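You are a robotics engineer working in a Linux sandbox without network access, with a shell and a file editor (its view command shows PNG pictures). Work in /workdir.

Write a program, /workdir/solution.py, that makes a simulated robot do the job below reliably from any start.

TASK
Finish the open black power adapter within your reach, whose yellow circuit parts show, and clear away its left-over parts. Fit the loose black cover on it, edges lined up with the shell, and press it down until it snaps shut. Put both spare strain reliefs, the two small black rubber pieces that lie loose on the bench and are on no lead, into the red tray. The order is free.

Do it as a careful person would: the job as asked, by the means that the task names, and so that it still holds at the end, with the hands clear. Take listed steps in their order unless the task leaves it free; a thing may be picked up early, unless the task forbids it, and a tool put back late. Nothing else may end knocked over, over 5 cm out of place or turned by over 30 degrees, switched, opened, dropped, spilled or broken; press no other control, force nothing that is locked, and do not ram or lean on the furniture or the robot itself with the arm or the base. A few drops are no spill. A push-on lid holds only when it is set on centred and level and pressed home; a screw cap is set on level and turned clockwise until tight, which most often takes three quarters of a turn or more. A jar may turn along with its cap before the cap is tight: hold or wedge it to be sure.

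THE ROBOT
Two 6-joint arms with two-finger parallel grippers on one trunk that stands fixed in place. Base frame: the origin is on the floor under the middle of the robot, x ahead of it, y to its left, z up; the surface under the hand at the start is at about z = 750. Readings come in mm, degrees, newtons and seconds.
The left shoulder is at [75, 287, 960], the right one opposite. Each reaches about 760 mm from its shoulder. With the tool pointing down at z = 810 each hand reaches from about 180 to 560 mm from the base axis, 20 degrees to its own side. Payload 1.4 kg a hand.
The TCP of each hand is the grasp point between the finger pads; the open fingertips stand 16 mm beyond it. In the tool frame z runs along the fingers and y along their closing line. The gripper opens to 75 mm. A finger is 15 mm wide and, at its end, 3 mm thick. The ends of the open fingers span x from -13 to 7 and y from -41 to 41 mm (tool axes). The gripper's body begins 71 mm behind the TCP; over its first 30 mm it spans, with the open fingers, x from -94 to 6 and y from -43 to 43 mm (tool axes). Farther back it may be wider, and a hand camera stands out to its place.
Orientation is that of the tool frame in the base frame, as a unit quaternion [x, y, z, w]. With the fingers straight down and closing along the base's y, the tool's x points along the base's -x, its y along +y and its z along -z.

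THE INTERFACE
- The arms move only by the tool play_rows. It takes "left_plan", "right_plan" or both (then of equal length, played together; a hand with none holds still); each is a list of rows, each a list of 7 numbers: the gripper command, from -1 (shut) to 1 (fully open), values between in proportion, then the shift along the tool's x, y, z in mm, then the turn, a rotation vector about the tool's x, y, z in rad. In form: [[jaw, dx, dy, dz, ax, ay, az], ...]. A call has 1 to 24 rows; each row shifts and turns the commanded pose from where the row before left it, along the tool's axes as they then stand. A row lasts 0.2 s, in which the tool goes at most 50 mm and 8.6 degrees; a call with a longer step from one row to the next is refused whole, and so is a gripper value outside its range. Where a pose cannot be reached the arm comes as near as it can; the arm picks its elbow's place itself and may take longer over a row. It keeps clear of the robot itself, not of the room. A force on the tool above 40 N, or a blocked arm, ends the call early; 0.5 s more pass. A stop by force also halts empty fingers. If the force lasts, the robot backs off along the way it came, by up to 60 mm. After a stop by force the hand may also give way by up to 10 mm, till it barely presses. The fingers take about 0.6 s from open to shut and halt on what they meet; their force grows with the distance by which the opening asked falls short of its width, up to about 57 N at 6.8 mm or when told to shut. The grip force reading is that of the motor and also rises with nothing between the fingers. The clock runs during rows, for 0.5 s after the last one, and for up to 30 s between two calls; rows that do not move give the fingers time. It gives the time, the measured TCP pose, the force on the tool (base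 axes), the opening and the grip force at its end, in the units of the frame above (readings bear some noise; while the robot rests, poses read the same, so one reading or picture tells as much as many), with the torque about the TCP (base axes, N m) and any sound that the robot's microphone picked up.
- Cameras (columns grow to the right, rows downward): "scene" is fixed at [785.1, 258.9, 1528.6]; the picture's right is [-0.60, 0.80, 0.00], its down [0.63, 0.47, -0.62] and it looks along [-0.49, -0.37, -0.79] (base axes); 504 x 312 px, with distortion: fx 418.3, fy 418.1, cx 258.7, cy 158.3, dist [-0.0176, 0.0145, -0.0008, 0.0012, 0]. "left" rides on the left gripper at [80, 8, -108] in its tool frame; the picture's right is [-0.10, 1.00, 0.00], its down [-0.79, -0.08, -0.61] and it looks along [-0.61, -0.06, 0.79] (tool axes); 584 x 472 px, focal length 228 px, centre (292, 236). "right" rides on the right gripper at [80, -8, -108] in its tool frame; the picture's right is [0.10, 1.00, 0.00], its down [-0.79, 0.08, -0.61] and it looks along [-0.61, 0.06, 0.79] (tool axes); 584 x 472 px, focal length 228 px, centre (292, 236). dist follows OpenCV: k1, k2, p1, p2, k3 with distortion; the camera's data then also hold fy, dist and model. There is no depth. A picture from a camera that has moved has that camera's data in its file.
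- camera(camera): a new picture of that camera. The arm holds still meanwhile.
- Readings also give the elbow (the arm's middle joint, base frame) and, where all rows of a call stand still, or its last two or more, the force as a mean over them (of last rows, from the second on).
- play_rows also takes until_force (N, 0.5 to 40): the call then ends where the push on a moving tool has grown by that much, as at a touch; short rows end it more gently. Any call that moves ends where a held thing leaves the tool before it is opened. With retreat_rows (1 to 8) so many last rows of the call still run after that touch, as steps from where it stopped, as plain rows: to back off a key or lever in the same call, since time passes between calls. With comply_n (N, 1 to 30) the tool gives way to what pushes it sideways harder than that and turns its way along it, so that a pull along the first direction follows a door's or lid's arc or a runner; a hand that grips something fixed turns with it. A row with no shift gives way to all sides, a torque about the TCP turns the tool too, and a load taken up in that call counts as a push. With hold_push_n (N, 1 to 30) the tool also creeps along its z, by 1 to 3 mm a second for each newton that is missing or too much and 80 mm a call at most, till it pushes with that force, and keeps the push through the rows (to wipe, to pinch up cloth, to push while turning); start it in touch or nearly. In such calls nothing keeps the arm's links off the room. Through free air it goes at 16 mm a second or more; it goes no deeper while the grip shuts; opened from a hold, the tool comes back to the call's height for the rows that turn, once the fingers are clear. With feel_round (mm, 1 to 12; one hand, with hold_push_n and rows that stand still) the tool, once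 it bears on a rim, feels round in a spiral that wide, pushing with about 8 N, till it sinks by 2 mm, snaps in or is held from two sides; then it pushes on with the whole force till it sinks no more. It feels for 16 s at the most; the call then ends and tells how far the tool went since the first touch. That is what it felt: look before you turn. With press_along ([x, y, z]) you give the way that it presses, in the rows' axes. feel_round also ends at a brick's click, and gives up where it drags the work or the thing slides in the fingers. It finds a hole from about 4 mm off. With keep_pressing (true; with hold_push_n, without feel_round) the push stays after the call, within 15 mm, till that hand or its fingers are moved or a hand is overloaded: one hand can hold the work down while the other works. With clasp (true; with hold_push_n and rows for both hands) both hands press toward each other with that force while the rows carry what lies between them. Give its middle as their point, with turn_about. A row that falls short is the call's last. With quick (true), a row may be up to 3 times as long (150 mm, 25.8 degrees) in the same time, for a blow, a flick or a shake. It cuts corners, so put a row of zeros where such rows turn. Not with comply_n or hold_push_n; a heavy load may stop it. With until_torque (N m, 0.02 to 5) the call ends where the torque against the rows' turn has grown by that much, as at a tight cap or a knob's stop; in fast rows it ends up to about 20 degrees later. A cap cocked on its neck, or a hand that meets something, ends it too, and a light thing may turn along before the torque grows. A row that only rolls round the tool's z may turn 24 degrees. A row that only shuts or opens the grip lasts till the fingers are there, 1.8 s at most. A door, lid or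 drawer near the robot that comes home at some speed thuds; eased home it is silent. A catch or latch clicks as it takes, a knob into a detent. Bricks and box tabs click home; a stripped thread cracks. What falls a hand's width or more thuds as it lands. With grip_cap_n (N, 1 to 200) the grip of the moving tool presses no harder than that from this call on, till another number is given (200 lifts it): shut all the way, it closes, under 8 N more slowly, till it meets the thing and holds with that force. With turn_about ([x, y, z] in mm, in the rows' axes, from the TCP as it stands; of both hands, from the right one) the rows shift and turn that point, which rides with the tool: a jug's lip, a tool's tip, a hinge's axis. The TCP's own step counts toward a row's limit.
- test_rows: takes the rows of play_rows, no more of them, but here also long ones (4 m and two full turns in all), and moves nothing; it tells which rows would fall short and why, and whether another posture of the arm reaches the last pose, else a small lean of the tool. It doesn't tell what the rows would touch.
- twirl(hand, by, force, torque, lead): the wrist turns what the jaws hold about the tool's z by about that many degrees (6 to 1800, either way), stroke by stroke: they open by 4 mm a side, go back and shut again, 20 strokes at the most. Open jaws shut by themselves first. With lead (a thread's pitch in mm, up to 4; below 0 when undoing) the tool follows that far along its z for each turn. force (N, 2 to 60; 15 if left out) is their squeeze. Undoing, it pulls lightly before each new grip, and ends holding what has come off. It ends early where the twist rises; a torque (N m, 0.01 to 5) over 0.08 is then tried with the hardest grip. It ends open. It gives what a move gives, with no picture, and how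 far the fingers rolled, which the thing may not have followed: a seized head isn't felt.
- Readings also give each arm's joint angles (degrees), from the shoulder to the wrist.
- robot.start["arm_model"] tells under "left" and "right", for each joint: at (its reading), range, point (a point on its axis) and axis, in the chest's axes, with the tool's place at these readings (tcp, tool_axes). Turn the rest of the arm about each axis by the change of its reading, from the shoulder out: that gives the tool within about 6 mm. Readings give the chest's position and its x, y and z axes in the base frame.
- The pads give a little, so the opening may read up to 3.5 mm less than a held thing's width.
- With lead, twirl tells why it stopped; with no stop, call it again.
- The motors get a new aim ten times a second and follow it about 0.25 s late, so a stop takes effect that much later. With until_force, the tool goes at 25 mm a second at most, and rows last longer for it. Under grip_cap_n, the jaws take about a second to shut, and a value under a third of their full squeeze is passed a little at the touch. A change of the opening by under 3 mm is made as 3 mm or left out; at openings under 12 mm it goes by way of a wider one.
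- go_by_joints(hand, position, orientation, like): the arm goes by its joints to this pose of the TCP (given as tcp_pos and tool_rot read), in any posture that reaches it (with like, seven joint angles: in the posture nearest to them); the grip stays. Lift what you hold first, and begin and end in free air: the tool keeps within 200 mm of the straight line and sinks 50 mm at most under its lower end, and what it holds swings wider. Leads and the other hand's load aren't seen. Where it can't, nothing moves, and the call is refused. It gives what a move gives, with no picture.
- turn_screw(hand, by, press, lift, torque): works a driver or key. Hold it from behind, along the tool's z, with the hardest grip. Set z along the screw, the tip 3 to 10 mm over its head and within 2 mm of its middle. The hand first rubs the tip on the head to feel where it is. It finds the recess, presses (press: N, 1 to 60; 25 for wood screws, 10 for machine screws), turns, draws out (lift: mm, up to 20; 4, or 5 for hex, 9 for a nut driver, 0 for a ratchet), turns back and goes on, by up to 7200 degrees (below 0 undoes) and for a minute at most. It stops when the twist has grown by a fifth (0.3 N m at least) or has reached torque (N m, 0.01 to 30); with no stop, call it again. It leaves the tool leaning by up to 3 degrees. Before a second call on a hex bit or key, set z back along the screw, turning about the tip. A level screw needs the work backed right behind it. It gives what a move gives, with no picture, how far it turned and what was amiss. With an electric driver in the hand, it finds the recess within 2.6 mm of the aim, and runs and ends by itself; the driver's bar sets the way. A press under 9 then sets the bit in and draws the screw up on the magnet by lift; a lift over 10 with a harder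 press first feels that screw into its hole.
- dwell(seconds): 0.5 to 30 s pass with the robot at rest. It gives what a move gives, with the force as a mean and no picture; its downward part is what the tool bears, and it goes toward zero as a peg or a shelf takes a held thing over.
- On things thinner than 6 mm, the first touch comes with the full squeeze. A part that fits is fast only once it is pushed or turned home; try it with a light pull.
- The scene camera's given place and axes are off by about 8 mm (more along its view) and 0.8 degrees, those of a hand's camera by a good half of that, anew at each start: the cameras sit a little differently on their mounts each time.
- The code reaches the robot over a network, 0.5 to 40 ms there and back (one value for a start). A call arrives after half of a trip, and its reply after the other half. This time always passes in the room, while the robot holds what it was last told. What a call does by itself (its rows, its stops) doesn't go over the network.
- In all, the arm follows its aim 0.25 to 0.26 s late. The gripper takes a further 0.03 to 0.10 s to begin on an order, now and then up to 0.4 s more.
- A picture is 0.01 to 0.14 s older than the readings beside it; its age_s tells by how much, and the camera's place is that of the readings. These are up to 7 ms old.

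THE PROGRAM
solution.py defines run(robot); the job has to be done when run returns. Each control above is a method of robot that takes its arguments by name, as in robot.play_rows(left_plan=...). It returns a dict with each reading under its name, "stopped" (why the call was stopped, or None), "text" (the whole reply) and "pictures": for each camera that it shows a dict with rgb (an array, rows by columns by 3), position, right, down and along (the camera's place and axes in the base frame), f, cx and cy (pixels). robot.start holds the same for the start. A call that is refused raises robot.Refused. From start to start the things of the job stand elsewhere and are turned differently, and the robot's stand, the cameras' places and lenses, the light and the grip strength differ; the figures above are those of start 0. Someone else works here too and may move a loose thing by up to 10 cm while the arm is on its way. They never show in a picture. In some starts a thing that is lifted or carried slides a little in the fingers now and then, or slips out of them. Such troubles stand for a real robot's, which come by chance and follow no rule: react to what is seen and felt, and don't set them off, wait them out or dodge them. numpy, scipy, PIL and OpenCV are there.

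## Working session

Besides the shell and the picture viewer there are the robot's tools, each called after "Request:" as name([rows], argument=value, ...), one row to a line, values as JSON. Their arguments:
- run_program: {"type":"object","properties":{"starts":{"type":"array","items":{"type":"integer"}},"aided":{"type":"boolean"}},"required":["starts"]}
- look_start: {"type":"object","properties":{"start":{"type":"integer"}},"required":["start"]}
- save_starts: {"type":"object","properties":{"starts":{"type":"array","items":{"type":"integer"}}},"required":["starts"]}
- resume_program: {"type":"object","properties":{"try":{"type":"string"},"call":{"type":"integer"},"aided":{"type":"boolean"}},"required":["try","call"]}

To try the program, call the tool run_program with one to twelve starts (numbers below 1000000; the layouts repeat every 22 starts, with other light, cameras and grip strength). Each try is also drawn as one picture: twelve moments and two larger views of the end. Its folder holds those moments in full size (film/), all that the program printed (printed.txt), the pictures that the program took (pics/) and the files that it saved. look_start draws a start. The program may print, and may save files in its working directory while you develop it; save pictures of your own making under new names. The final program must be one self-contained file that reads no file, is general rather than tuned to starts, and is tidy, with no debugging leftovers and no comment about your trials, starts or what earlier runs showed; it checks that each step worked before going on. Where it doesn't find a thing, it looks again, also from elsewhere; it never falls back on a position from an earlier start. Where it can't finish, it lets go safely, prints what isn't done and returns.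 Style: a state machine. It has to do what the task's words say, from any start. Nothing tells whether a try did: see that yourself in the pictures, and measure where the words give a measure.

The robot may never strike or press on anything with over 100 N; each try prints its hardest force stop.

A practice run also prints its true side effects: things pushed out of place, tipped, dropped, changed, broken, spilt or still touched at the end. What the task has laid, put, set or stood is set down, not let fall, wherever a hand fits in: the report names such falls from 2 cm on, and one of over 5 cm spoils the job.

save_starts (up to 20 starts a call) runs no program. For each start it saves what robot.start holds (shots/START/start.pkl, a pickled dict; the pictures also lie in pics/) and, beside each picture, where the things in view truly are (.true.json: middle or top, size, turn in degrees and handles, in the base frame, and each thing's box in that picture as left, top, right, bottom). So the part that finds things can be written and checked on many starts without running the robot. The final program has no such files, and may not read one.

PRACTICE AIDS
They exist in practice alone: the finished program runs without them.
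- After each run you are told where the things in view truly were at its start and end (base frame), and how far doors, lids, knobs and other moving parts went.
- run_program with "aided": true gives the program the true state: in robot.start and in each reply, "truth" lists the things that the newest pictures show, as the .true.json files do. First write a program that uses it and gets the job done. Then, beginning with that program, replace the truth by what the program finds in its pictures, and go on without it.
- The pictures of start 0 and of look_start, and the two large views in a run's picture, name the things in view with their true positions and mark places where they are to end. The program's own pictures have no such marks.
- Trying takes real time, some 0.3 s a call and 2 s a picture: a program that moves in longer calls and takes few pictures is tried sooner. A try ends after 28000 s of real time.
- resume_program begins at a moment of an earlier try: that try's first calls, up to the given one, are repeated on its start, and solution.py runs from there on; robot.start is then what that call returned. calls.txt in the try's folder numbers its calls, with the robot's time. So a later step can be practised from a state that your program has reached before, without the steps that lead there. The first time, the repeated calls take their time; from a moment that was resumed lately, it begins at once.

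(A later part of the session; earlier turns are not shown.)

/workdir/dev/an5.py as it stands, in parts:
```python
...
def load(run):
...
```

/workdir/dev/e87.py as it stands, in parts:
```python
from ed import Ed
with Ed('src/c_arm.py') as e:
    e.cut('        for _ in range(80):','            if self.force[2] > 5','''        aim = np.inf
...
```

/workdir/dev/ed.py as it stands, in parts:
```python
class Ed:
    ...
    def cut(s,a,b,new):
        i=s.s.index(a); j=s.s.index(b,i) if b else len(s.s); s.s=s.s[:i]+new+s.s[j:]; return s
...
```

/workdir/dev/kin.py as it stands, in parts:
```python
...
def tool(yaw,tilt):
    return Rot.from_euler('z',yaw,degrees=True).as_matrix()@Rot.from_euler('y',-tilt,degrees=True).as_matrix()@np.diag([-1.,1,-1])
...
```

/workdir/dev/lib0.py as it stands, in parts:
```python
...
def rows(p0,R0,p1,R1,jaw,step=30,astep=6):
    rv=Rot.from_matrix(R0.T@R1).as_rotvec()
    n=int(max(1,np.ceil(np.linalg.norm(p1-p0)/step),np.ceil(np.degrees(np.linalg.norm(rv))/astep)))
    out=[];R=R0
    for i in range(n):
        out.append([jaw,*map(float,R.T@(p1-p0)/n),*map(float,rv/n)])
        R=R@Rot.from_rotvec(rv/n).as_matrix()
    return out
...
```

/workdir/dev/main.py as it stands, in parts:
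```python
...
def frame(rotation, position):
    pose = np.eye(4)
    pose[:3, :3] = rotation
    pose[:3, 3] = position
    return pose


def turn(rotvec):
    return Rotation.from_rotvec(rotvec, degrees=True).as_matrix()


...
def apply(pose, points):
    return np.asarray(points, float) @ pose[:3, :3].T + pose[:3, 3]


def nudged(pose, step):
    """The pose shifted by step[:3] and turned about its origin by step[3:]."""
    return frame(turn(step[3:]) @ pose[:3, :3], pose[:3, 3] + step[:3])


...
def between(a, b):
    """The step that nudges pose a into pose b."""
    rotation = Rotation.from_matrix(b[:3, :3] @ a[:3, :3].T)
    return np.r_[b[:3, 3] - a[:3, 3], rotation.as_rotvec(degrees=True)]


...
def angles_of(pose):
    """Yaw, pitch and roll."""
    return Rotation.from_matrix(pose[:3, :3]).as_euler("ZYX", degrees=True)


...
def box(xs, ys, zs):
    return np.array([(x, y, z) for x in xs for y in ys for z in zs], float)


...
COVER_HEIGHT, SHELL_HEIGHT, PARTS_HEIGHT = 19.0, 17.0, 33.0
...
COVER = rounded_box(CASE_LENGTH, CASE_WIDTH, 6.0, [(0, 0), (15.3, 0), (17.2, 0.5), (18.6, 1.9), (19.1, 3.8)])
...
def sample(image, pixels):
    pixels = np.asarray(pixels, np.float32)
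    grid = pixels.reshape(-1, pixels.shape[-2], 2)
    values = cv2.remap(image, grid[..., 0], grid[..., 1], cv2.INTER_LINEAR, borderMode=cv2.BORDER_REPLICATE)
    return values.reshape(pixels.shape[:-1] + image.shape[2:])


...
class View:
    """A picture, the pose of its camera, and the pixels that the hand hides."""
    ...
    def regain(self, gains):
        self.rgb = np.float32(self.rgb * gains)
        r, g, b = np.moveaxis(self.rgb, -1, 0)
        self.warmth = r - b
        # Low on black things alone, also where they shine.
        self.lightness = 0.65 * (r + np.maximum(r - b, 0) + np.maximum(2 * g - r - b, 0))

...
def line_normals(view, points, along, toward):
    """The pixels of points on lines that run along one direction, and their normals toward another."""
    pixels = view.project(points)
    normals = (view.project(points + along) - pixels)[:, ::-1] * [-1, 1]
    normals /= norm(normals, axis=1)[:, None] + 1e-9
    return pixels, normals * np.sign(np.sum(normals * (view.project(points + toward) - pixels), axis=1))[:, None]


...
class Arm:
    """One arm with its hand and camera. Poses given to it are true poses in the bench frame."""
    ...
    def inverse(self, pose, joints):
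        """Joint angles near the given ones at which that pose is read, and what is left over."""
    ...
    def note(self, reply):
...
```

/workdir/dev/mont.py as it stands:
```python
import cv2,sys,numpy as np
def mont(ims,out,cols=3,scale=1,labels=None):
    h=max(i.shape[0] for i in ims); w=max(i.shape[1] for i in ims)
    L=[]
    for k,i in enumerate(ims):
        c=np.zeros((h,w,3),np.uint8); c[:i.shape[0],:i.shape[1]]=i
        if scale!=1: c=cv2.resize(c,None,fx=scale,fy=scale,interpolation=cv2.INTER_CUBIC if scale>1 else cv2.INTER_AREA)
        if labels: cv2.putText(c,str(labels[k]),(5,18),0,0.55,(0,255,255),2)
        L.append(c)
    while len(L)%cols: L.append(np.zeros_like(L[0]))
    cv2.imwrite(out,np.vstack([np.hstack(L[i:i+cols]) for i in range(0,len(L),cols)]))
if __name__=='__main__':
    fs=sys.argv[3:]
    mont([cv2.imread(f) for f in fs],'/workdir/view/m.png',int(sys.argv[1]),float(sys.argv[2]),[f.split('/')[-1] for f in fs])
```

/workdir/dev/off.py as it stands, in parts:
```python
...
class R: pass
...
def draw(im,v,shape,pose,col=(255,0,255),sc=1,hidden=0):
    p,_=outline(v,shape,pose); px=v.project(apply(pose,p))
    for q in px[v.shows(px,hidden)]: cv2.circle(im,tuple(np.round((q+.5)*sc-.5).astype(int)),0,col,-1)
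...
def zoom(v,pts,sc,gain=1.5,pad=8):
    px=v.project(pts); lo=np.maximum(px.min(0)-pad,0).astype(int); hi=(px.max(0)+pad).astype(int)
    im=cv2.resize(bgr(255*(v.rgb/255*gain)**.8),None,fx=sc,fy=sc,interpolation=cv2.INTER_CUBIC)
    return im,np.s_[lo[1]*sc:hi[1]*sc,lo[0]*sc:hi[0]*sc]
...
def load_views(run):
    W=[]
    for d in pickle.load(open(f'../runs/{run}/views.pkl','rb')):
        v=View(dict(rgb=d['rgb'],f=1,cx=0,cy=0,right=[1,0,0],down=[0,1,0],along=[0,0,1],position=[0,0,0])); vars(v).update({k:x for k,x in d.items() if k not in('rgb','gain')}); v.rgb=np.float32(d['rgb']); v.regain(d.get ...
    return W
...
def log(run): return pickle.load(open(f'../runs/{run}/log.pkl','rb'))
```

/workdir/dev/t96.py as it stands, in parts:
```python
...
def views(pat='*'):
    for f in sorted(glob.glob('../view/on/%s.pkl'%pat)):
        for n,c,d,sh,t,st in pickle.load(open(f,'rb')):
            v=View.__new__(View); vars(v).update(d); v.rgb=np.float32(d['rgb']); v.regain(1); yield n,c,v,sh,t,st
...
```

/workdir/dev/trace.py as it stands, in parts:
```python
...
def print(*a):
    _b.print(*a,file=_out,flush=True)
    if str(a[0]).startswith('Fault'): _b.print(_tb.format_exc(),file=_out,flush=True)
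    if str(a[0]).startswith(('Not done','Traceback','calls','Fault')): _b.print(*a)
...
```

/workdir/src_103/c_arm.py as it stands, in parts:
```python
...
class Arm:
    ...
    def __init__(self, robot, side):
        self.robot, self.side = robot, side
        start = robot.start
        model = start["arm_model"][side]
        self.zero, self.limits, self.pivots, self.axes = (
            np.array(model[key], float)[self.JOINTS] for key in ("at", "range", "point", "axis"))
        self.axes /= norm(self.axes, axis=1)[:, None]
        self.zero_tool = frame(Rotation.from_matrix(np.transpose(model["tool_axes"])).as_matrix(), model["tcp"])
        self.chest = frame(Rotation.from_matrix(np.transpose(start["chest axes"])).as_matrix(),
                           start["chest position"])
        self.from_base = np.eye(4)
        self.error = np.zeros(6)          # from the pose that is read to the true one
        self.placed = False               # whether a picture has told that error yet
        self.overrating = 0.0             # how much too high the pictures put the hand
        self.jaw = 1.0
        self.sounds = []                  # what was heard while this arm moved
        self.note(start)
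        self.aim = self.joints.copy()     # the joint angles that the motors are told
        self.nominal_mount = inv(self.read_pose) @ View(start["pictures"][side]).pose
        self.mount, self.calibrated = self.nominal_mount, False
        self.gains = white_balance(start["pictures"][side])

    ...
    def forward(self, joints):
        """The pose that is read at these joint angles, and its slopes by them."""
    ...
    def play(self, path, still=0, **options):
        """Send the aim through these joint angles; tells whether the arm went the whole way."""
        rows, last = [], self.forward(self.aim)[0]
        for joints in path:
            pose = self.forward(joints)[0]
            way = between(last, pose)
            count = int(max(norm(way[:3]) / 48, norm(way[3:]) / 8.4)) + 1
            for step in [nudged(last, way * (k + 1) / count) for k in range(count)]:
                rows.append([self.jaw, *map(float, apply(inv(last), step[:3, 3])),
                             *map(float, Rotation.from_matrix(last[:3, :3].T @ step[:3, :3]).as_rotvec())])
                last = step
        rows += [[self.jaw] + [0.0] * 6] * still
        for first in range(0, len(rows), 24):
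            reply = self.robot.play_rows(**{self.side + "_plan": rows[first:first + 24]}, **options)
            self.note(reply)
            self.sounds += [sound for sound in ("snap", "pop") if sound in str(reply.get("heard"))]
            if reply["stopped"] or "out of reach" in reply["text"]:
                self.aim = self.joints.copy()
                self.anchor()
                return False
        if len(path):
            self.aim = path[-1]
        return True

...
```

View /workdir/view/m.png

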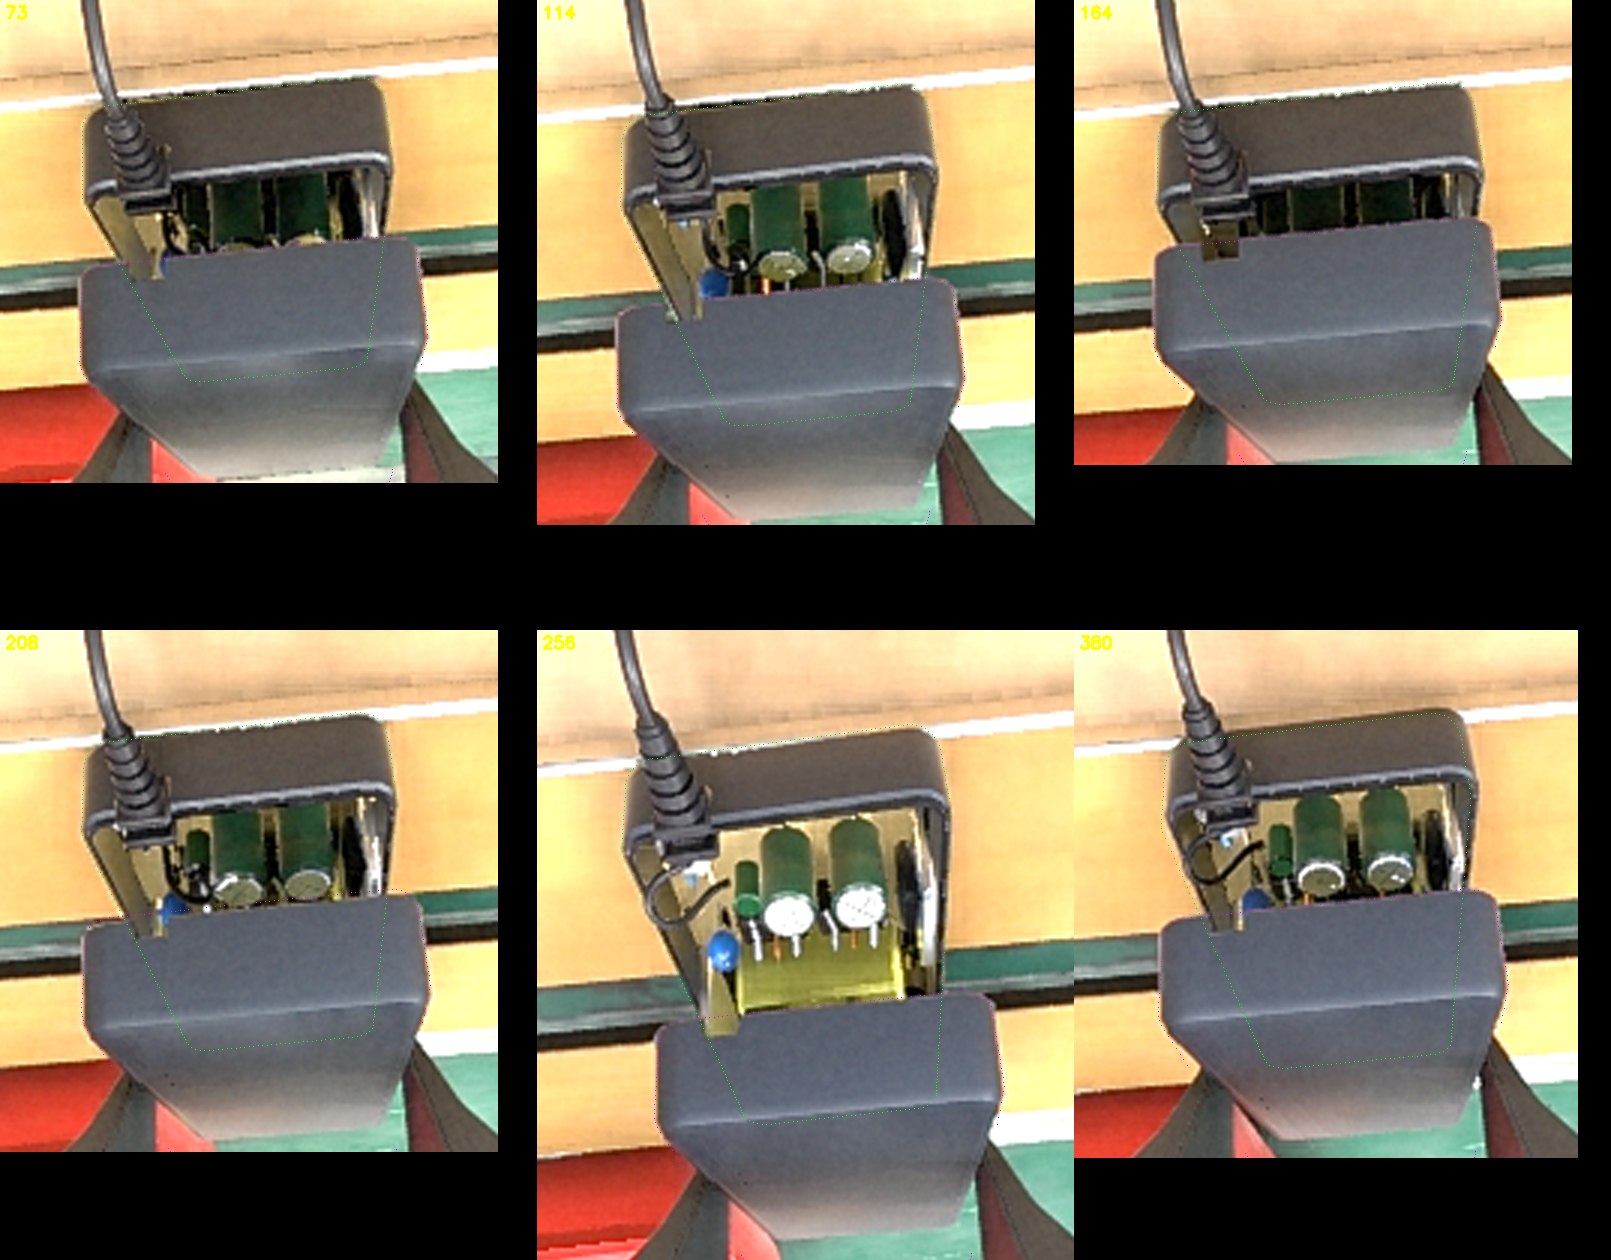

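```bash
cd /workdir/dev; cat cmdtrack.py | head -40; grep -n "def load_views" -A14 off.py; grep -n "def zoom" -A10 off.py; python3 - <<'EOF'
import pickle
L=pickle.load(open('../runs/104_start339/log.pkl','rb'))
for i,(n,k,r) in enumerate(L):
    if n=='go_by_joints' or r.get('stopped') or 'out of reach' in r.get('text',''): print(i,n,r.get('stopped'),[l for l in r['text'].split('\n') if not l.startswith(('left_','right_','chest','clock','left joints','right joints'))])
import collections
C=collections.Counter()
for n,k,r in L[1:]:
    for l in r['text'].split('\n'):
        if not l.startswith(('left_','right_','chest','clock','left joints','right joints')): C[l[:40]]+=1
print(C.most_common(12))
EOF
```

```text
from main import *
import pickle,sys
np.set_printoptions(precision=1,suppress=True,linewidth=200)
L=pickle.load(open(f'../runs/{sys.argv[1]}/log.pkl','rb')); s=L[0][2]
def pose(r): return frame(Rotation.from_quat(r['left_tool_rot']).as_matrix(),r['left_tcp_pos'])
c=pose(s)
for i,(n,k,r) in enumerate(L[1:],1):
    if n=='camera': continue
    for row in k['left_plan']: c=c@frame(Rotation.from_rotvec(row[4:]).as_matrix(),row[1:4])
    if i>=int(sys.argv[2]): print(i,'cmd-read',between(pose(r),c),'read',r['left_tcp_pos'],'F',r['left_ft_force'],r['left_joint angles'],r.get('heard'))
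64:def load_views(run):
65-    W=[]
66-    for d in pickle.load(open(f'../runs/{run}/views.pkl','rb')):
67-        v=View(dict(rgb=d['rgb'],f=1,cx=0,cy=0,right=[1,0,0],down=[0,1,0],along=[0,0,1],position=[0,0,0])); vars(v).update({k:x for k,x in d.items() if k not in('rgb','gain')}); v.rgb=np.float32(d['rgb']); v.regain(d.get('gain',1)); W.append(v)
68-    return W
69-def load_state(run,call):
70-    name,J,A=pickle.load(open(f'../runs/{run}/state{call}.pkl','rb')); arms=[]
71-    for d in A:
72-        a=Arm.__new__(Arm); vars(a).update(d); arms.append(a)
73-    return J,arms
74-def log(run): return pickle.load(open(f'../runs/{run}/log.pkl','rb'))
55:def zoom(v,pts,sc,gain=1.5,pad=8):
56-    px=v.project(pts); lo=np.maximum(px.min(0)-pad,0).astype(int); hi=(px.max(0)+pad).astype(int)
57-    im=cv2.resize(bgr(255*(v.rgb/255*gain)**.8),None,fx=sc,fy=sc,interpolation=cv2.INTER_CUBIC)
58-    return im,np.s_[lo[1]*sc:hi[1]*sc,lo[0]*sc:hi[0]*sc]
59-def saved_views(run):
60-    bench,TB,T,D=pickle.load(open(f'../runs/{run}/views.pkl','rb')); W=[]
61-    for d in D:
62-        v=View.__new__(View); vars(v).update(d); W.append(v)
63-    return bench,TB,T,W
64-def load_views(run):
65-    W=[]
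2 go_by_joints None []
4 go_by_joints None []
[('taken', 287)]
```

```bash
cd /workdir/dev; cat > t111.py <<'EOF'
from off import *
np.set_printoptions(precision=2,suppress=True,linewidth=200)
def data(run,fn,side='left'):
    L=pickle.load(open(f'../runs/{run}/log.pkl','rb'))
    r=R(); r.start=L[0][2]; a=Arm(r,side); c=a.read_pose; aim=a.joints.copy(); out=[]
    for i,(n,k,rep) in enumerate(L[1:],1):
        if n=='go_by_joints' and k['hand']==side:
            c=frame(Rotation.from_quat(k['orientation']).as_matrix(),k['position']); aim=a.inverse(c,aim)[0]; a.note(rep)
        if n!='play_rows' or side+'_plan' not in k: continue
        q0=a.joints.copy(); a.note(rep); a0=aim
        for row in k[side+'_plan']:
            c=fn(c,np.array(row[1:]))
        aim=a.inverse(c,a.joints)[0]
        out.append(np.r_[i,aim-a0,a.joints-q0,aim-a.joints,a.joints])
    return np.array(out)
def st(c,p,r): return c@frame(Rotation.from_rotvec(r).as_matrix(),p)
F={'exact':lambda c,r:st(c,r[:3],r[3:]),
 'r1_3':lambda c,r:st(c,r[:3].round(1),r[3:].round(3)),
 'r2_4':lambda c,r:st(c,r[:3].round(2),r[3:].round(4)),
 'r1_':lambda c,r:st(c,r[:3].round(1),r[3:]),
 'r_3':lambda c,r:st(c,r[:3],r[3:].round(3)),
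 'turnfirst':lambda c,r:st(c,Rotation.from_rotvec(r[3:]).apply(r[:3]),r[3:]),
 }
for run in sys.argv[1:]:
  for name,fn in F.items():
    D=data(run,fn); t=''
    for lo in range(0,min(int(D[-1,0]),1100),150):
        S=D[(D[:,0]>=lo)&(D[:,0]<lo+150)]
        o=[]
        for j in (1,2,3):
            dq=S[:,7+j]; l=S[:,13+j]; up=l[(dq>0.08)&(dq<2)]; dn=l[(dq<-0.08)&(dq>-2)]
            o.append((np.median(up)+np.median(dn))/2)
        t+=' %s'%np.array(o).round(1)
    print(run,name.ljust(10),t)
EOF
python3 t111.py 104_start339 104_start343 2>&1 | grep -v Warn | tail -14
```

```text
  return _methods._mean(a, axis=axis, dtype=dtype,
  ret = ret.dtype.type(ret / rcount)
104_start339 exact       [-0.2  0.1  0.1] [-0.3  0.4  0.3] [-0.5  0.8  0.1] [ 0.2  0.8 -0.5] [-0.5  0.8 -0.5] [-0.5  1.1 -0.4] [-1.   1.6 -0.8] [-0.7  1.  -0.3]
104_start339 r1_3        [-0.  -0.1  0.1] [ 0.3 -0.2  0.7] [ 0.3 -0.4  0.9] [ 0.9 -0.8  0.9] [ 0.5 -0.7  1. ] [ 0.4 -0.4  0.8] [ 0.2 -0.4  0.7] [ 0.8 -1.1  1.4]
104_start339 r2_4        [-0.2  0.1  0.1] [-0.3  0.4  0.3] [-0.5  0.8  0.2] [ 0.2  0.8 -0.5] [-0.5  0.8 -0.5] [-0.5  1.1 -0.4] [-1.   1.5 -0.7] [-0.7  1.  -0.2]
104_start339 r1_         [ 0.1 -0.2  0.1] [ 0.2 -0.2  0.5] [ 0.4 -0.1  0.6] [ 0.9 -0.1 -0. ] [-0.1 -0.1 -0. ] [ 0.2 -0.1  0.1] [-0.  -0.1  0. ] [ 0.4 -0.4  0.3]
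104_start339 r_3         [-0.2  0.2  0.2] [-0.2  0.2  0.6] [-0.5  0.5  0.5] [0.2 0.1 0.5] [-0.1  0.1  0.6] [-0.2  0.8  0.2] [-0.9  1.1 -0.1] [-0.3  0.4  0.9]
104_start339 turnfirst   [-5.8  6.8 -1.1] [-6.9  9.  -1.4] [-10.2  13.   -2.8] [-12.3  13.5  -2.7] [-9.8  2.   6.3] [-12.7   6.3   5.9] [-15.5   7.9   6.4] [  5.5 -39.9  43. ]
104_start343 exact       [ 0.2  0.  -0.2] [ 0.4 -0.4  0.1] [ 0.5 -0.3  0.1] [-0. -0. nan]
104_start343 r1_3        [ 0.3 -0.1 -0.1] [ 0.3 -0.1 -0. ] [ 0.8 -1.   1.1] [ 1.  -2.8  nan]
104_start343 r2_4        [ 0.2  0.  -0.2] [ 0.4 -0.4  0.1] [ 0.5 -0.3  0.1] [0.1 0.1 nan]
104_start343 r1_         [ 0.2  0.1 -0.2] [ 0.3 -0.1  0. ] [ 0.4 -0.2  0.1] [-0.1 -0.2  nan]
104_start343 r_3         [ 0.3 -0.1 -0.1] [ 0.4 -0.3  0. ] [ 0.9 -1.1  1.1] [ 1.  -2.6  nan]
104_start343 turnfirst   [-6.7  9.9 -2.9] [-8.2  9.9 -2.6] [-7.4  9.1 -1.6] [-14.   2.  nan]
```

```bash
cd /workdir/dev; python3 - <<'EOF'
from ed import Ed
with Ed('src/c_arm.py') as e:
    e.rep('''        self.aim = self.joints.copy()     # the joint angles that the motors are told
''','''        self.aim = self.joints.copy()     # the joint angles that the motors are told
        self.remainder = np.eye(4)        # what the rows, which go in tenths of a mm, have missed that aim by
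''')
    e.cut('''        rows, last = [], self.forward(self.aim)[0]
''','''        rows += [[self.jaw] + [0.0] * 6] * still
''','''        rows, last = [], self.forward(self.aim)[0] @ self.remainder
        for joints in path:
            start, way = last, between(last, self.forward(joints)[0])
            count = int(max(norm(way[:3]) / 48, norm(way[3:]) / 8.4)) + 1
            for k in range(count):
                step = inv(last) @ nudged(start, way * (k + 1) / count)
                shift, spin = step[:3, 3].round(1), Rotation.from_matrix(step[:3, :3]).as_rotvec().round(4)
                rows.append([self.jaw, *shift.tolist(), *spin.tolist()])
                last = last @ frame(turn(np.degrees(spin)), shift)
''')
    e.rep('''            self.aim = path[-1]
''','''            self.aim, self.remainder = path[-1], inv(self.forward(path[-1])[0]) @ last
''')
EOF
sed -n '/def play/,/def path_to/p' ../src/c_arm.py; cat > t112.py <<'EOF'
from off import *
ims=[];lab=[]
for a in sys.argv[1:]:
    run,cs=a.split(':'); W={v.call:v for v in load_views(run)}
    for c in cs.split(','):
        v=W[int(c)]; cov=v.tool@v.held
        im,sl=zoom(v,np.r_[apply(cov,box((-56,70),(-45,45),(0,20))),apply(v.shell,box([-62],(-34,34),(0,17)))],3,1.5,14); draw(im,v,COVER,cov,sc=3)
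        cs_,_=cv2.findContours(cv2.resize(v.hidden,None,fx=3,fy=3,interpolation=cv2.INTER_NEAREST),cv2.RETR_LIST,cv2.CHAIN_APPROX_NONE); cv2.drawContours(im,cs_,-1,(0,255,255),1)
        ims.append(im[sl]); lab.append(c)
mont(ims,'../view/m.png',3,0.9,lab)
EOF
python3 t112.py 104_start339:73,114,515,532,600,696
```

```text
    def play(self, path, still=0, **options):
        """Send the aim through these joint angles; tells whether the arm went the whole way."""
        rows, last = [], self.forward(self.aim)[0] @ self.remainder
        for joints in path:
            start, way = last, between(last, self.forward(joints)[0])
            count = int(max(norm(way[:3]) / 48, norm(way[3:]) / 8.4)) + 1
            for k in range(count):
                step = inv(last) @ nudged(start, way * (k + 1) / count)
                shift, spin = step[:3, 3].round(1), Rotation.from_matrix(step[:3, :3]).as_rotvec().round(4)
                rows.append([self.jaw, *shift.tolist(), *spin.tolist()])
                last = last @ frame(turn(np.degrees(spin)), shift)
        rows += [[self.jaw] + [0.0] * 6] * still
        for first in range(0, len(rows), 24):
            reply = self.robot.play_rows(**{self.side + "_plan": rows[first:first + 24]}, **options)
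            self.note(reply)
            self.sounds += [sound for sound in ("snap", "pop") if sound in str(reply.get("heard"))]
            if reply["stopped"] or "out of reach" in reply["text"]:
                self.aim = self.joints.copy()
                self.anchor()
                return False
        if len(path):
            self.aim, self.remainder = path[-1], inv(self.forward(path[-1])[0]) @ last
        return True

    def path_to(self, goal, pace, straight=True):
```

View /workdir/view/m.png

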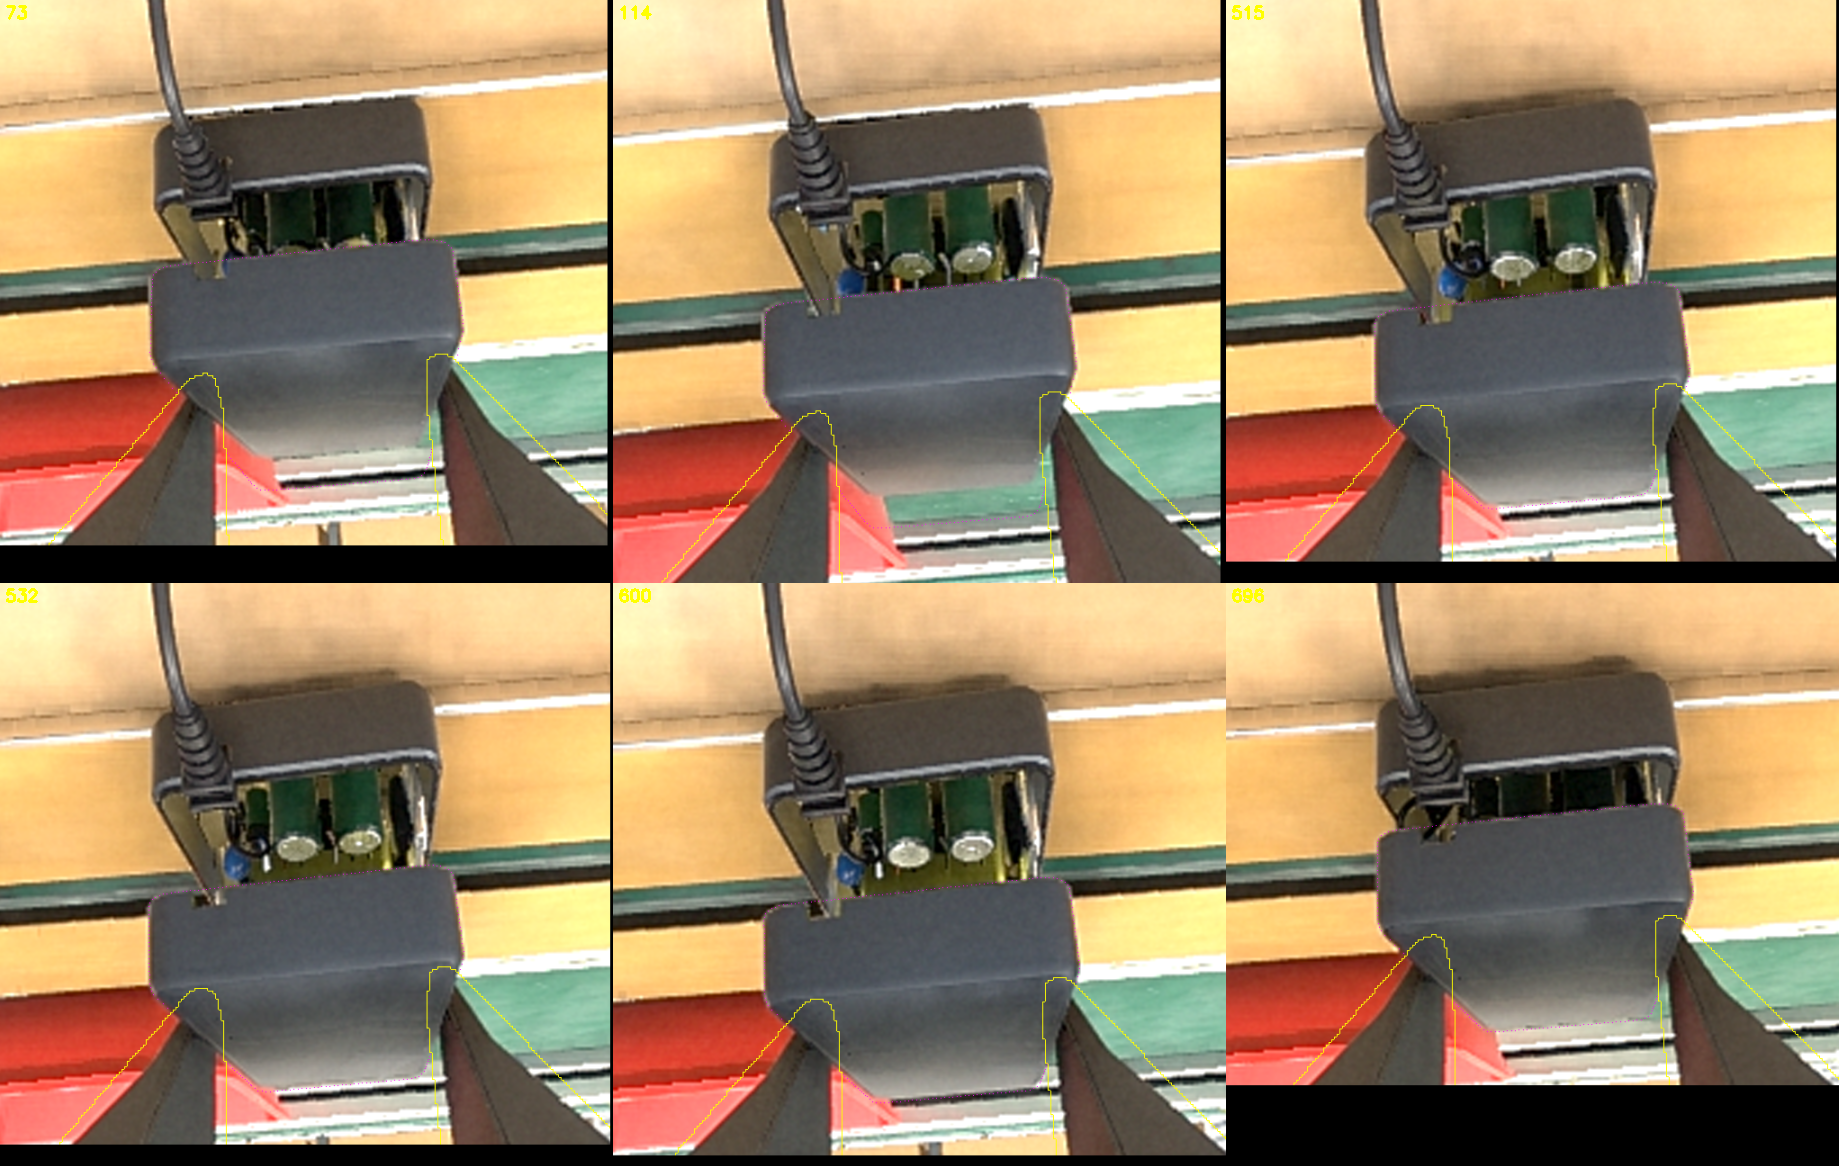

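```bash
cd /workdir/dev; cat > t113.py <<'EOF'
from off import *
import glob,os
out=[]
for d in sorted(glob.glob('../runs/09[4-9]_*')+glob.glob('../runs/10[124]_*')):
    run=os.path.basename(d)
    if not os.path.exists(d+'/views.pkl') or not os.path.exists(d+'/log.pkl'): continue
    L=log(run)
    if L[0][2]['clock']>0: continue
    for v in pickle.load(open(d+'/views.pkl','rb')):
        if 'held' in v and abs(v['opening']-57.5)<2.5 and v['side']=='left':
            T={t['name']:t for t in L[v['call']][2].get('truth') or []}
            v['run']=run; v['T']=(T.get('adapter cover'),T.get('closed power adapter')); v['rgb']=np.float16(v['rgb']); out.append(v)
pickle.dump(out,open('held.pkl','wb')); print(len(out),len({v['run'] for v in out}))
EOF
time python3 t113.py; ls -la held.pkl; free -g | head -2
```

```text
352 54
-rw-r--r-- 1 agent agent 776635647 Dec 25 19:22 held.pkl
               total        used        free      shared  buff/cache   available
Mem:               3           0           1           0           2           3
real	0m24.360s
user	0m4.220s
sys	0m17.035s
```

```bash
cd /workdir/dev; python3 - <<'EOF'
import pickle,numpy as np
O=pickle.load(open('held.pkl','rb'))
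for v in O:
    v['rgb']=np.uint8(np.clip(v['rgb'].astype(np.float32)*0.8,0,255).round()); v['hidden']=np.packbits(v['hidden']>0); v.pop('near_tray')
pickle.dump(O,open('held.pkl','wb'))
EOF
cat > hv.py <<'EOF'
from off import *
def held_views():
    for d in pickle.load(open('held.pkl','rb')):
        v=View.__new__(View); vars(v).update(d); v.rgb=np.float32(d['rgb'])/0.8; v.hidden=np.unpackbits(d['hidden']).reshape(v.rgb.shape[:2]); v.regain(1); yield v
def far_profile(view,cover):
    offsets=np.arange(-26,20,0.5)
    pixels,normals=line_normals(view,apply(cover,box([48.5],range(-18,19,2),[COVER_HEIGHT])),cover[:3,1],cover[:3,0])
    colours=sample(view.rgb,pixels[:,None]+offsets[:,None]*normals[:,None])
    change=np.percentile(norm(colours[:,4:]-colours[:,:-4],axis=2),30,axis=0)
    return offsets[2:-2],change
EOF
cat > t114.py <<'EOF'
from hv import *
last=None; rows=[]; lab=[]
for v in held_views():
    cov=v.tool@v.held; o,c=far_profile(v,cov)
    rows.append(c); 
    k=np.argmax(c>16); k+=np.argmax(c[k:k+5])
    if v.run!=last: print('\n',v.run,end=': '); last=v.run
    print('%.1f(%d|%d)'%(o[k],c[k],c[:max(k-7,1)].max()),end=' ')
im=np.uint8(np.clip(np.array(rows)*4,0,255)); cv2.imwrite('../view/m.png',cv2.resize(im.T,None,fx=4,fy=6,interpolation=cv2.INTER_NEAREST))
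EOF
python3 t114.py | cut -c1-260
```

```text
 094_start264: 0.5(61|6) 0.5(57|5) 0.5(61|6) 0.5(61|6) 0.5(61|6) 1.0(54|5) 
 094_start265: -6.5(16|9) -8.5(16|7) -8.5(17|7) -8.0(16|8) -8.5(17|7) -1.0(118|12) -1.0(116|11) -1.0(115|8) -1.0(116|8) -1.0(116|10) -1.0(120|9) -1.0(117|10) 0.0(65|8) -0.5(111|13) -0.5(115|12) -0.5(113|15) -0.5(114|14) -0.5(116|15) -0.5(108|14) -0.5(114|14) -
 094_start266: 0.0(59|7) 0.0(55|7) 0.5(41|7) 
 094_start267: 0.0(89|6) 0.0(96|5) 0.0(86|5) 0.0(95|5) 0.0(39|5) 
 094_start268: 1.0(24|3) 0.5(26|2) 1.5(25|3) 1.5(24|3) 1.5(20|2) 1.5(19|2) 
 094_start269: 0.5(31|6) 0.5(30|5) 0.5(22|5) 0.0(18|5) 0.5(20|5) 
 094_start270: 0.5(57|5) 0.5(57|5) 0.5(43|5) 0.5(43|5) 
 094_start271: -1.0(103|8) -1.0(104|10) 0.5(80|7) 0.5(82|9) 0.5(74|8) 
 094_start274: 0.0(23|8) -23.0(2|1) -24.0(2|2) 
 094_start275: -0.5(76|6) 0.0(81|7) 1.0(43|6) 
 095_start265: -8.0(16|6) -0.5(110|15) -0.5(106|13) -0.5(105|13) 0.0(65|14) -7.0(17|8) -5.5(17|13) -1.0(98|15) 0.0(75|15) -7.0(17|8) -6.5(16|8) -7.5(16|8) -7.0(18|8) -7.5(16|8) 0.0(68|15) -7.5(18|7) -6.5(17|8) -8.0(19|7) -7.0(17|8) -1.0(101|14) -8.5(17|8) -0.5
 095_start276: 0.5(26|3) 0.5(26|2) 0.5(24|3) 0.5(24|2) 1.0(23|3) 1.0(23|2) 1.0(23|3) 0.5(24|2) 1.5(18|3) 
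 097_start287: -0.5(114|13) -0.5(132|11) -5.0(133|13) 
 097_start298: 1.0(30|4) 1.0(31|4) 1.0(31|4) 1.0(30|3) 
 098_start277: -1.0(112|14) -1.0(112|14) -1.0(111|15) -1.0(113|15) -1.0(111|15) -1.0(73|15) 
 098_start278: 0.5(52|7) 0.5(55|5) 0.5(41|6) 0.5(40|5) 0.5(41|7) 
 098_start279: -0.5(67|10) -0.5(61|10) 5.5(28|15) 
 098_start280: -2.5(40|4) 1.5(32|3) 1.5(41|4) 1.5(38|3) 1.5(35|3) 
 098_start281: -1.0(82|7) -0.5(87|8) 0.5(64|8) 0.5(61|7) 
 098_start282: -5.0(50|6) -6.0(52|5) -6.0(45|5) -6.0(44|5) -6.0(38|5) -6.0(45|5) -6.0(43|5) -6.0(42|6) -6.0(42|6) -1.5(55|7) -2.0(54|6) -1.0(50|7) -1.0(52|7) 
 098_start283: -0.5(91|5) 0.0(105|5) 1.5(41|5) 
 098_start284: 1.0(30|4) 1.0(32|3) 1.0(32|4) 1.0(32|4) 1.0(31|4) 1.0(30|4) 
 098_start285: 11.5(231|15) 12.0(227|15) 10.0(19|15) 
 101_start308: 1.0(48|5) 0.5(83|6) 1.0(49|5) 1.0(48|5) 1.0(48|6) 1.0(50|6) 
 101_start309: -8.5(38|6) -2.0(47|5) -2.0(47|6) -2.0(47|7) -2.0(48|5) -2.0(47|6) -2.0(36|6) -2.0(35|5) 
 101_start310: -0.5(73|7) 0.0(70|7) 0.0(69|8) -0.5(70|7) 0.0(71|7) 0.0(60|8) 
 101_start311: 0.0(82|6) 0.0(80|7) 1.0(36|7) 1.0(35|7) 1.0(40|6) 1.5(28|6) 
 101_start312: 0.5(55|4) 0.5(55|4) 0.5(45|4) 
 101_start313: 0.0(24|4) 0.0(27|5) 0.0(19|5) 0.0(26|5) 0.0(25|3) 0.0(24|4) 0.0(24|4) 
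 101_start314: 1.0(38|4) 1.0(43|4) 1.0(40|6) 
 101_start315: -0.5(133|7) -0.5(138|7) -0.5(133|7) 0.0(111|7) 0.0(105|8) 0.0(104|7) 
 101_start317: 0.0(100|12) 0.0(95|11) -2.0(46|12) -1.0(52|12) 
 101_start318: 0.0(21|7) 2.0(16|7) -0.5(17|6) 0.0(16|6) 0.0(16|7) 
 101_start319: -2.0(52|6) -2.5(50|7) -1.0(42|6) 
 102_start320: 0.0(27|3) 1.0(28|3) 0.5(27|2) 1.0(27|3) 1.0(29|3) 1.0(25|3) 
 102_start321: -7.0(16|11) -0.5(122|15) -7.0(16|9) 0.0(114|15) 
 102_start322: 0.0(65|5) 0.0(58|5) 0.0(52|6) 0.0(51|6) 0.5(51|6) 0.5(49|5) 
 102_start323: -0.5(44|12) -1.0(88|12) 0.0(80|11) 2.5(38|10) 
 102_start324: 0.5(62|6) 0.5(54|5) 0.5(39|5) 0.5(38|5) 0.5(38|5) 0.5(41|5) 
 102_start325: -0.5(101|7) -0.5(100|8) 0.5(58|8) 
 102_start326: 0.5(51|5) 0.5(50|5) 0.5(48|5) 0.5(49|5) 0.5(48|5) 
 102_start327: -0.5(114|6) -0.5(115|7) 1.0(49|5) 1.0(50|6) 
 102_start328: 1.0(30|4) 1.0(30|4) 1.0(30|4) 1.0(29|4) 
 102_start329: 6.5(17|15) 5.0(22|11) 0.5(16|7) 0.5(16|7) 
 104_start339: -11.0(57|15) -11.5(23|13) -11.5(19|12) -11.5(21|12) -11.0(21|13) -18.0(24|10) -21.0(18|8) -21.0(18|8) -21.0(19|9) -21.0(19|9) -21.0(19|7) -21.0(22|8) -20.5(19|8) -21.0(25|8) -20.0(25|10) -20.0(26|10) -20.5(20|10) 0.0(264|14) -0.5(280|14) -0.5(29
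 104_start340: -0.5(57|6) 0.0(28|5) -0.5(22|5) 
 104_start341: -0.5(94|7) -0.5(119|8) 0.5(73|9) 
 104_start342: 0.5(41|4) 0.5(49|5) 0.5(39|4) 
 104_start343: -1.0(111|13) -1.0(113|12) -1.5(99|13) -8.0(16|9) -0.5(88|13) -1.0(101|13) -1.0(102|14) 0.0(88|14) 
 104_start344: -0.5(53|6) 0.0(52|5) 0.5(51|5) 0.0(51|5) 0.5(39|5) 
 104_start345: -0.5(83|9) -0.5(91|8) -1.0(20|10) 
 104_start346: 0.5(60|4) 0.5(46|4) 1.0(38|4) 1.0(45|4) 1.0(34|4) 1.0(33|4) 
 104_start347: -0.5(91|12) -0.5(97|13) -0.5(91|13) 0.0(69|13) 0.5(69|14) 0.5(61|14) 
 104_start348: 0.5(37|5) 0.5(48|5) 0.5(43|5) 0.5(41|4) 0.5(39|5) 0.5(39|4) 
```

View /workdir/view/m.png

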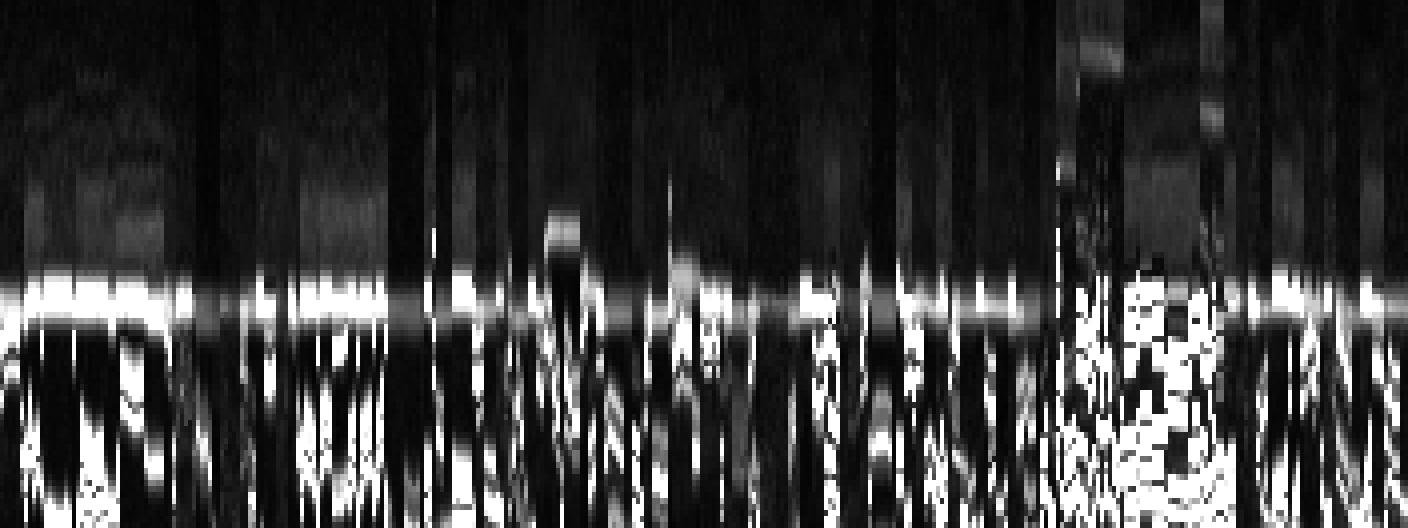

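```bash
cd /workdir/dev; cat >> hv.py <<'EOF'
def far_edge(view,cover):
    offsets=np.arange(-30,16,0.5)
    pixels,normals=line_normals(view,apply(cover,box([48.5],range(-18,19,2),[COVER_HEIGHT])),cover[:3,1],cover[:3,0])
    colours=sample(view.rgb,pixels[:,None]+offsets[:,None]*normals[:,None])
    change=colours[:,4:]-colours[:,:-4]
    kink=np.percentile(norm(change[:,5:]-change[:,:-5],axis=2),30,axis=0)
    k=np.argmax(kink>TH); k+=np.argmax(kink[k:k+4])
    return offsets[7+k],kink[k],kink[:max(k-7,1)].max()
TH=14
EOF
cat > t114.py <<'EOF'
from hv import *
last=None; rows=[]; lab=[]; inner=[]
for v in held_views():
    cov=v.tool@v.held; o,c,i=far_edge(v,cov); inner.append(i)
    if abs(o)>2.6 or c<15:
        k,a=v.T
        print(v.run,v.call,'%.1f(%d|%d)'%(o,c,i),'my pitch %.1f z %.1f'%(angles_of(cov)[1],cov[2,3]+9.5),'true tilt',k and k['tilt'],k and k['centre'][2])
print(np.percentile(inner,[50,90,99,100]))
EOF
python3 t114.py | cut -c1-260
```

```text
094_start265 1087 -26.0(23|13) my pitch 3.7 z 800.5 true tilt 4 803.0
094_start265 1115 -25.5(21|8) my pitch 0.2 z 800.7 true tilt 0 803.0
094_start265 1121 -25.0(16|8) my pitch 0.2 z 800.8 true tilt 0 803.0
094_start265 1136 -25.5(22|7) my pitch 0.4 z 800.5 true tilt 0 803.0
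094_start265 1143 -25.5(23|6) my pitch 0.5 z 800.4 true tilt 0 803.0
094_start265 1146 -25.5(20|4) my pitch 0.5 z 800.4 true tilt 0 803.0
094_start265 1149 -25.5(23|9) my pitch 0.5 z 800.6 true tilt 0 803.0
094_start265 1158 -25.5(29|11) my pitch 0.3 z 789.7 true tilt 0 792.0
094_start265 1165 -25.5(27|6) my pitch 0.5 z 789.2 true tilt 0 791.0
094_start265 1169 -25.5(29|10) my pitch 0.5 z 789.2 true tilt 0 791.0
094_start265 1173 -26.0(25|12) my pitch 0.5 z 789.3 true tilt 0 791.0
094_start265 1181 -25.5(29|13) my pitch 0.5 z 789.1 true tilt 0 791.0
094_start274 93 3.0(18|11) my pitch -0.4 z 802.6 true tilt 0 805.0
097_start287 101 -5.0(149|7) my pitch 0.3 z 791.2 true tilt 2 789.0
098_start282 72 -5.0(52|2) my pitch 0.3 z 806.7 true tilt 2 804.0
098_start282 86 -6.5(52|2) my pitch -2.8 z 801.6 true tilt 1 800.0
098_start282 114 -6.0(45|2) my pitch -0.2 z 802.8 true tilt 4 802.0
098_start282 122 -6.5(44|2) my pitch -0.0 z 800.9 true tilt 4 800.0
098_start282 152 -6.0(39|2) my pitch -0.5 z 790.5 true tilt 3 789.0
098_start282 166 -6.0(46|2) my pitch 0.2 z 806.3 true tilt 4 805.0
098_start282 172 -6.0(45|2) my pitch -0.0 z 804.2 true tilt 4 803.0
098_start282 194 -6.0(43|2) my pitch -0.1 z 801.7 true tilt 4 801.0
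098_start282 196 -6.0(44|2) my pitch -0.1 z 801.7 true tilt 4 801.0
098_start285 79 4.5(15|11) my pitch 0.2 z 806.0 true tilt 0 807.0
098_start285 93 3.0(14|10) my pitch -0.0 z 802.9 true tilt 0 804.0
098_start285 106 3.0(14|11) my pitch -0.4 z 791.0 true tilt 0 792.0
101_start309 93 -9.0(38|3) my pitch 0.4 z 804.9 true tilt 3 801.0
101_start309 124 -3.0(38|3) my pitch 0.3 z 801.6 true tilt 2 803.0
101_start318 87 3.5(33|11) my pitch -0.5 z 804.6 true tilt 0 806.0
101_start318 98 11.0(24|12) my pitch -0.0 z 790.0 true tilt 0 792.0
101_start318 102 11.0(22|13) my pitch -0.0 z 790.0 true tilt 0 792.0
101_start318 110 3.0(16|10) my pitch -0.1 z 790.9 true tilt 0 792.0
101_start319 90 -3.0(39|5) my pitch -0.2 z 804.0 true tilt 2 805.0
102_start329 79 3.0(18|9) my pitch 0.7 z 806.6 true tilt 1 808.0
102_start329 92 4.0(21|10) my pitch -0.3 z 805.7 true tilt 1 807.0
102_start329 110 3.0(16|9) my pitch -0.4 z 790.5 true tilt 0 792.0
102_start329 118 3.0(14|10) my pitch -0.2 z 790.0 true tilt 0 791.0
104_start339 73 -10.5(58|5) my pitch -4.5 z 804.7 true tilt 2 801.0
104_start339 114 -11.5(27|4) my pitch -0.6 z 805.5 true tilt 6 802.0
104_start339 144 -11.0(22|4) my pitch -0.2 z 792.5 true tilt 6 789.0
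104_start339 164 -11.5(25|5) my pitch -0.3 z 792.3 true tilt 6 789.0
104_start339 193 -11.0(28|4) my pitch -0.1 z 794.5 true tilt 6 791.0
104_start339 208 -18.0(30|4) my pitch -4.7 z 806.6 true tilt 6 801.0
104_start339 242 -21.0(16|3) my pitch -3.6 z 813.2 true tilt 8 806.0
104_start339 256 -21.5(16|2) my pitch -3.0 z 815.1 true tilt 9 808.0
104_start339 269 -21.0(17|3) my pitch -2.0 z 817.1 true tilt 10 810.0
104_start339 281 -21.0(18|3) my pitch -2.1 z 818.6 true tilt 10 811.0
104_start339 293 -21.0(17|3) my pitch -2.2 z 822.5 true tilt 10 815.0
104_start339 311 -21.0(18|3) my pitch -1.6 z 813.7 true tilt 10 806.0
104_start339 324 -21.0(19|3) my pitch -2.4 z 821.1 true tilt 9 814.0
104_start339 339 -20.5(18|3) my pitch -1.7 z 814.1 true tilt 10 807.0
104_start339 380 -20.5(29|5) my pitch -0.8 z 806.1 true tilt 11 799.0
104_start339 390 -20.0(30|3) my pitch -0.5 z 806.5 true tilt 11 799.0
104_start339 399 -19.5(21|4) my pitch -0.6 z 813.4 true tilt 11 806.0
104_start339 1146 -16.5(27|12) my pitch -1.1 z 802.6 true tilt 8 797.0
104_start339 1162 -16.0(25|12) my pitch -0.2 z 806.3 true tilt 9 801.0
104_start339 1203 -16.0(32|11) my pitch 0.4 z 803.6 true tilt 9 798.0
104_start339 1244 -16.0(28|12) my pitch -0.3 z 807.6 true tilt 8 802.0
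104_start339 1263 -16.0(27|10) my pitch 0.1 z 805.4 true tilt 9 800.0
104_start339 1265 -16.0(26|7) my pitch 0.1 z 805.5 true tilt 9 800.0
[ 5.3  8.3 12.8 13.7]
```

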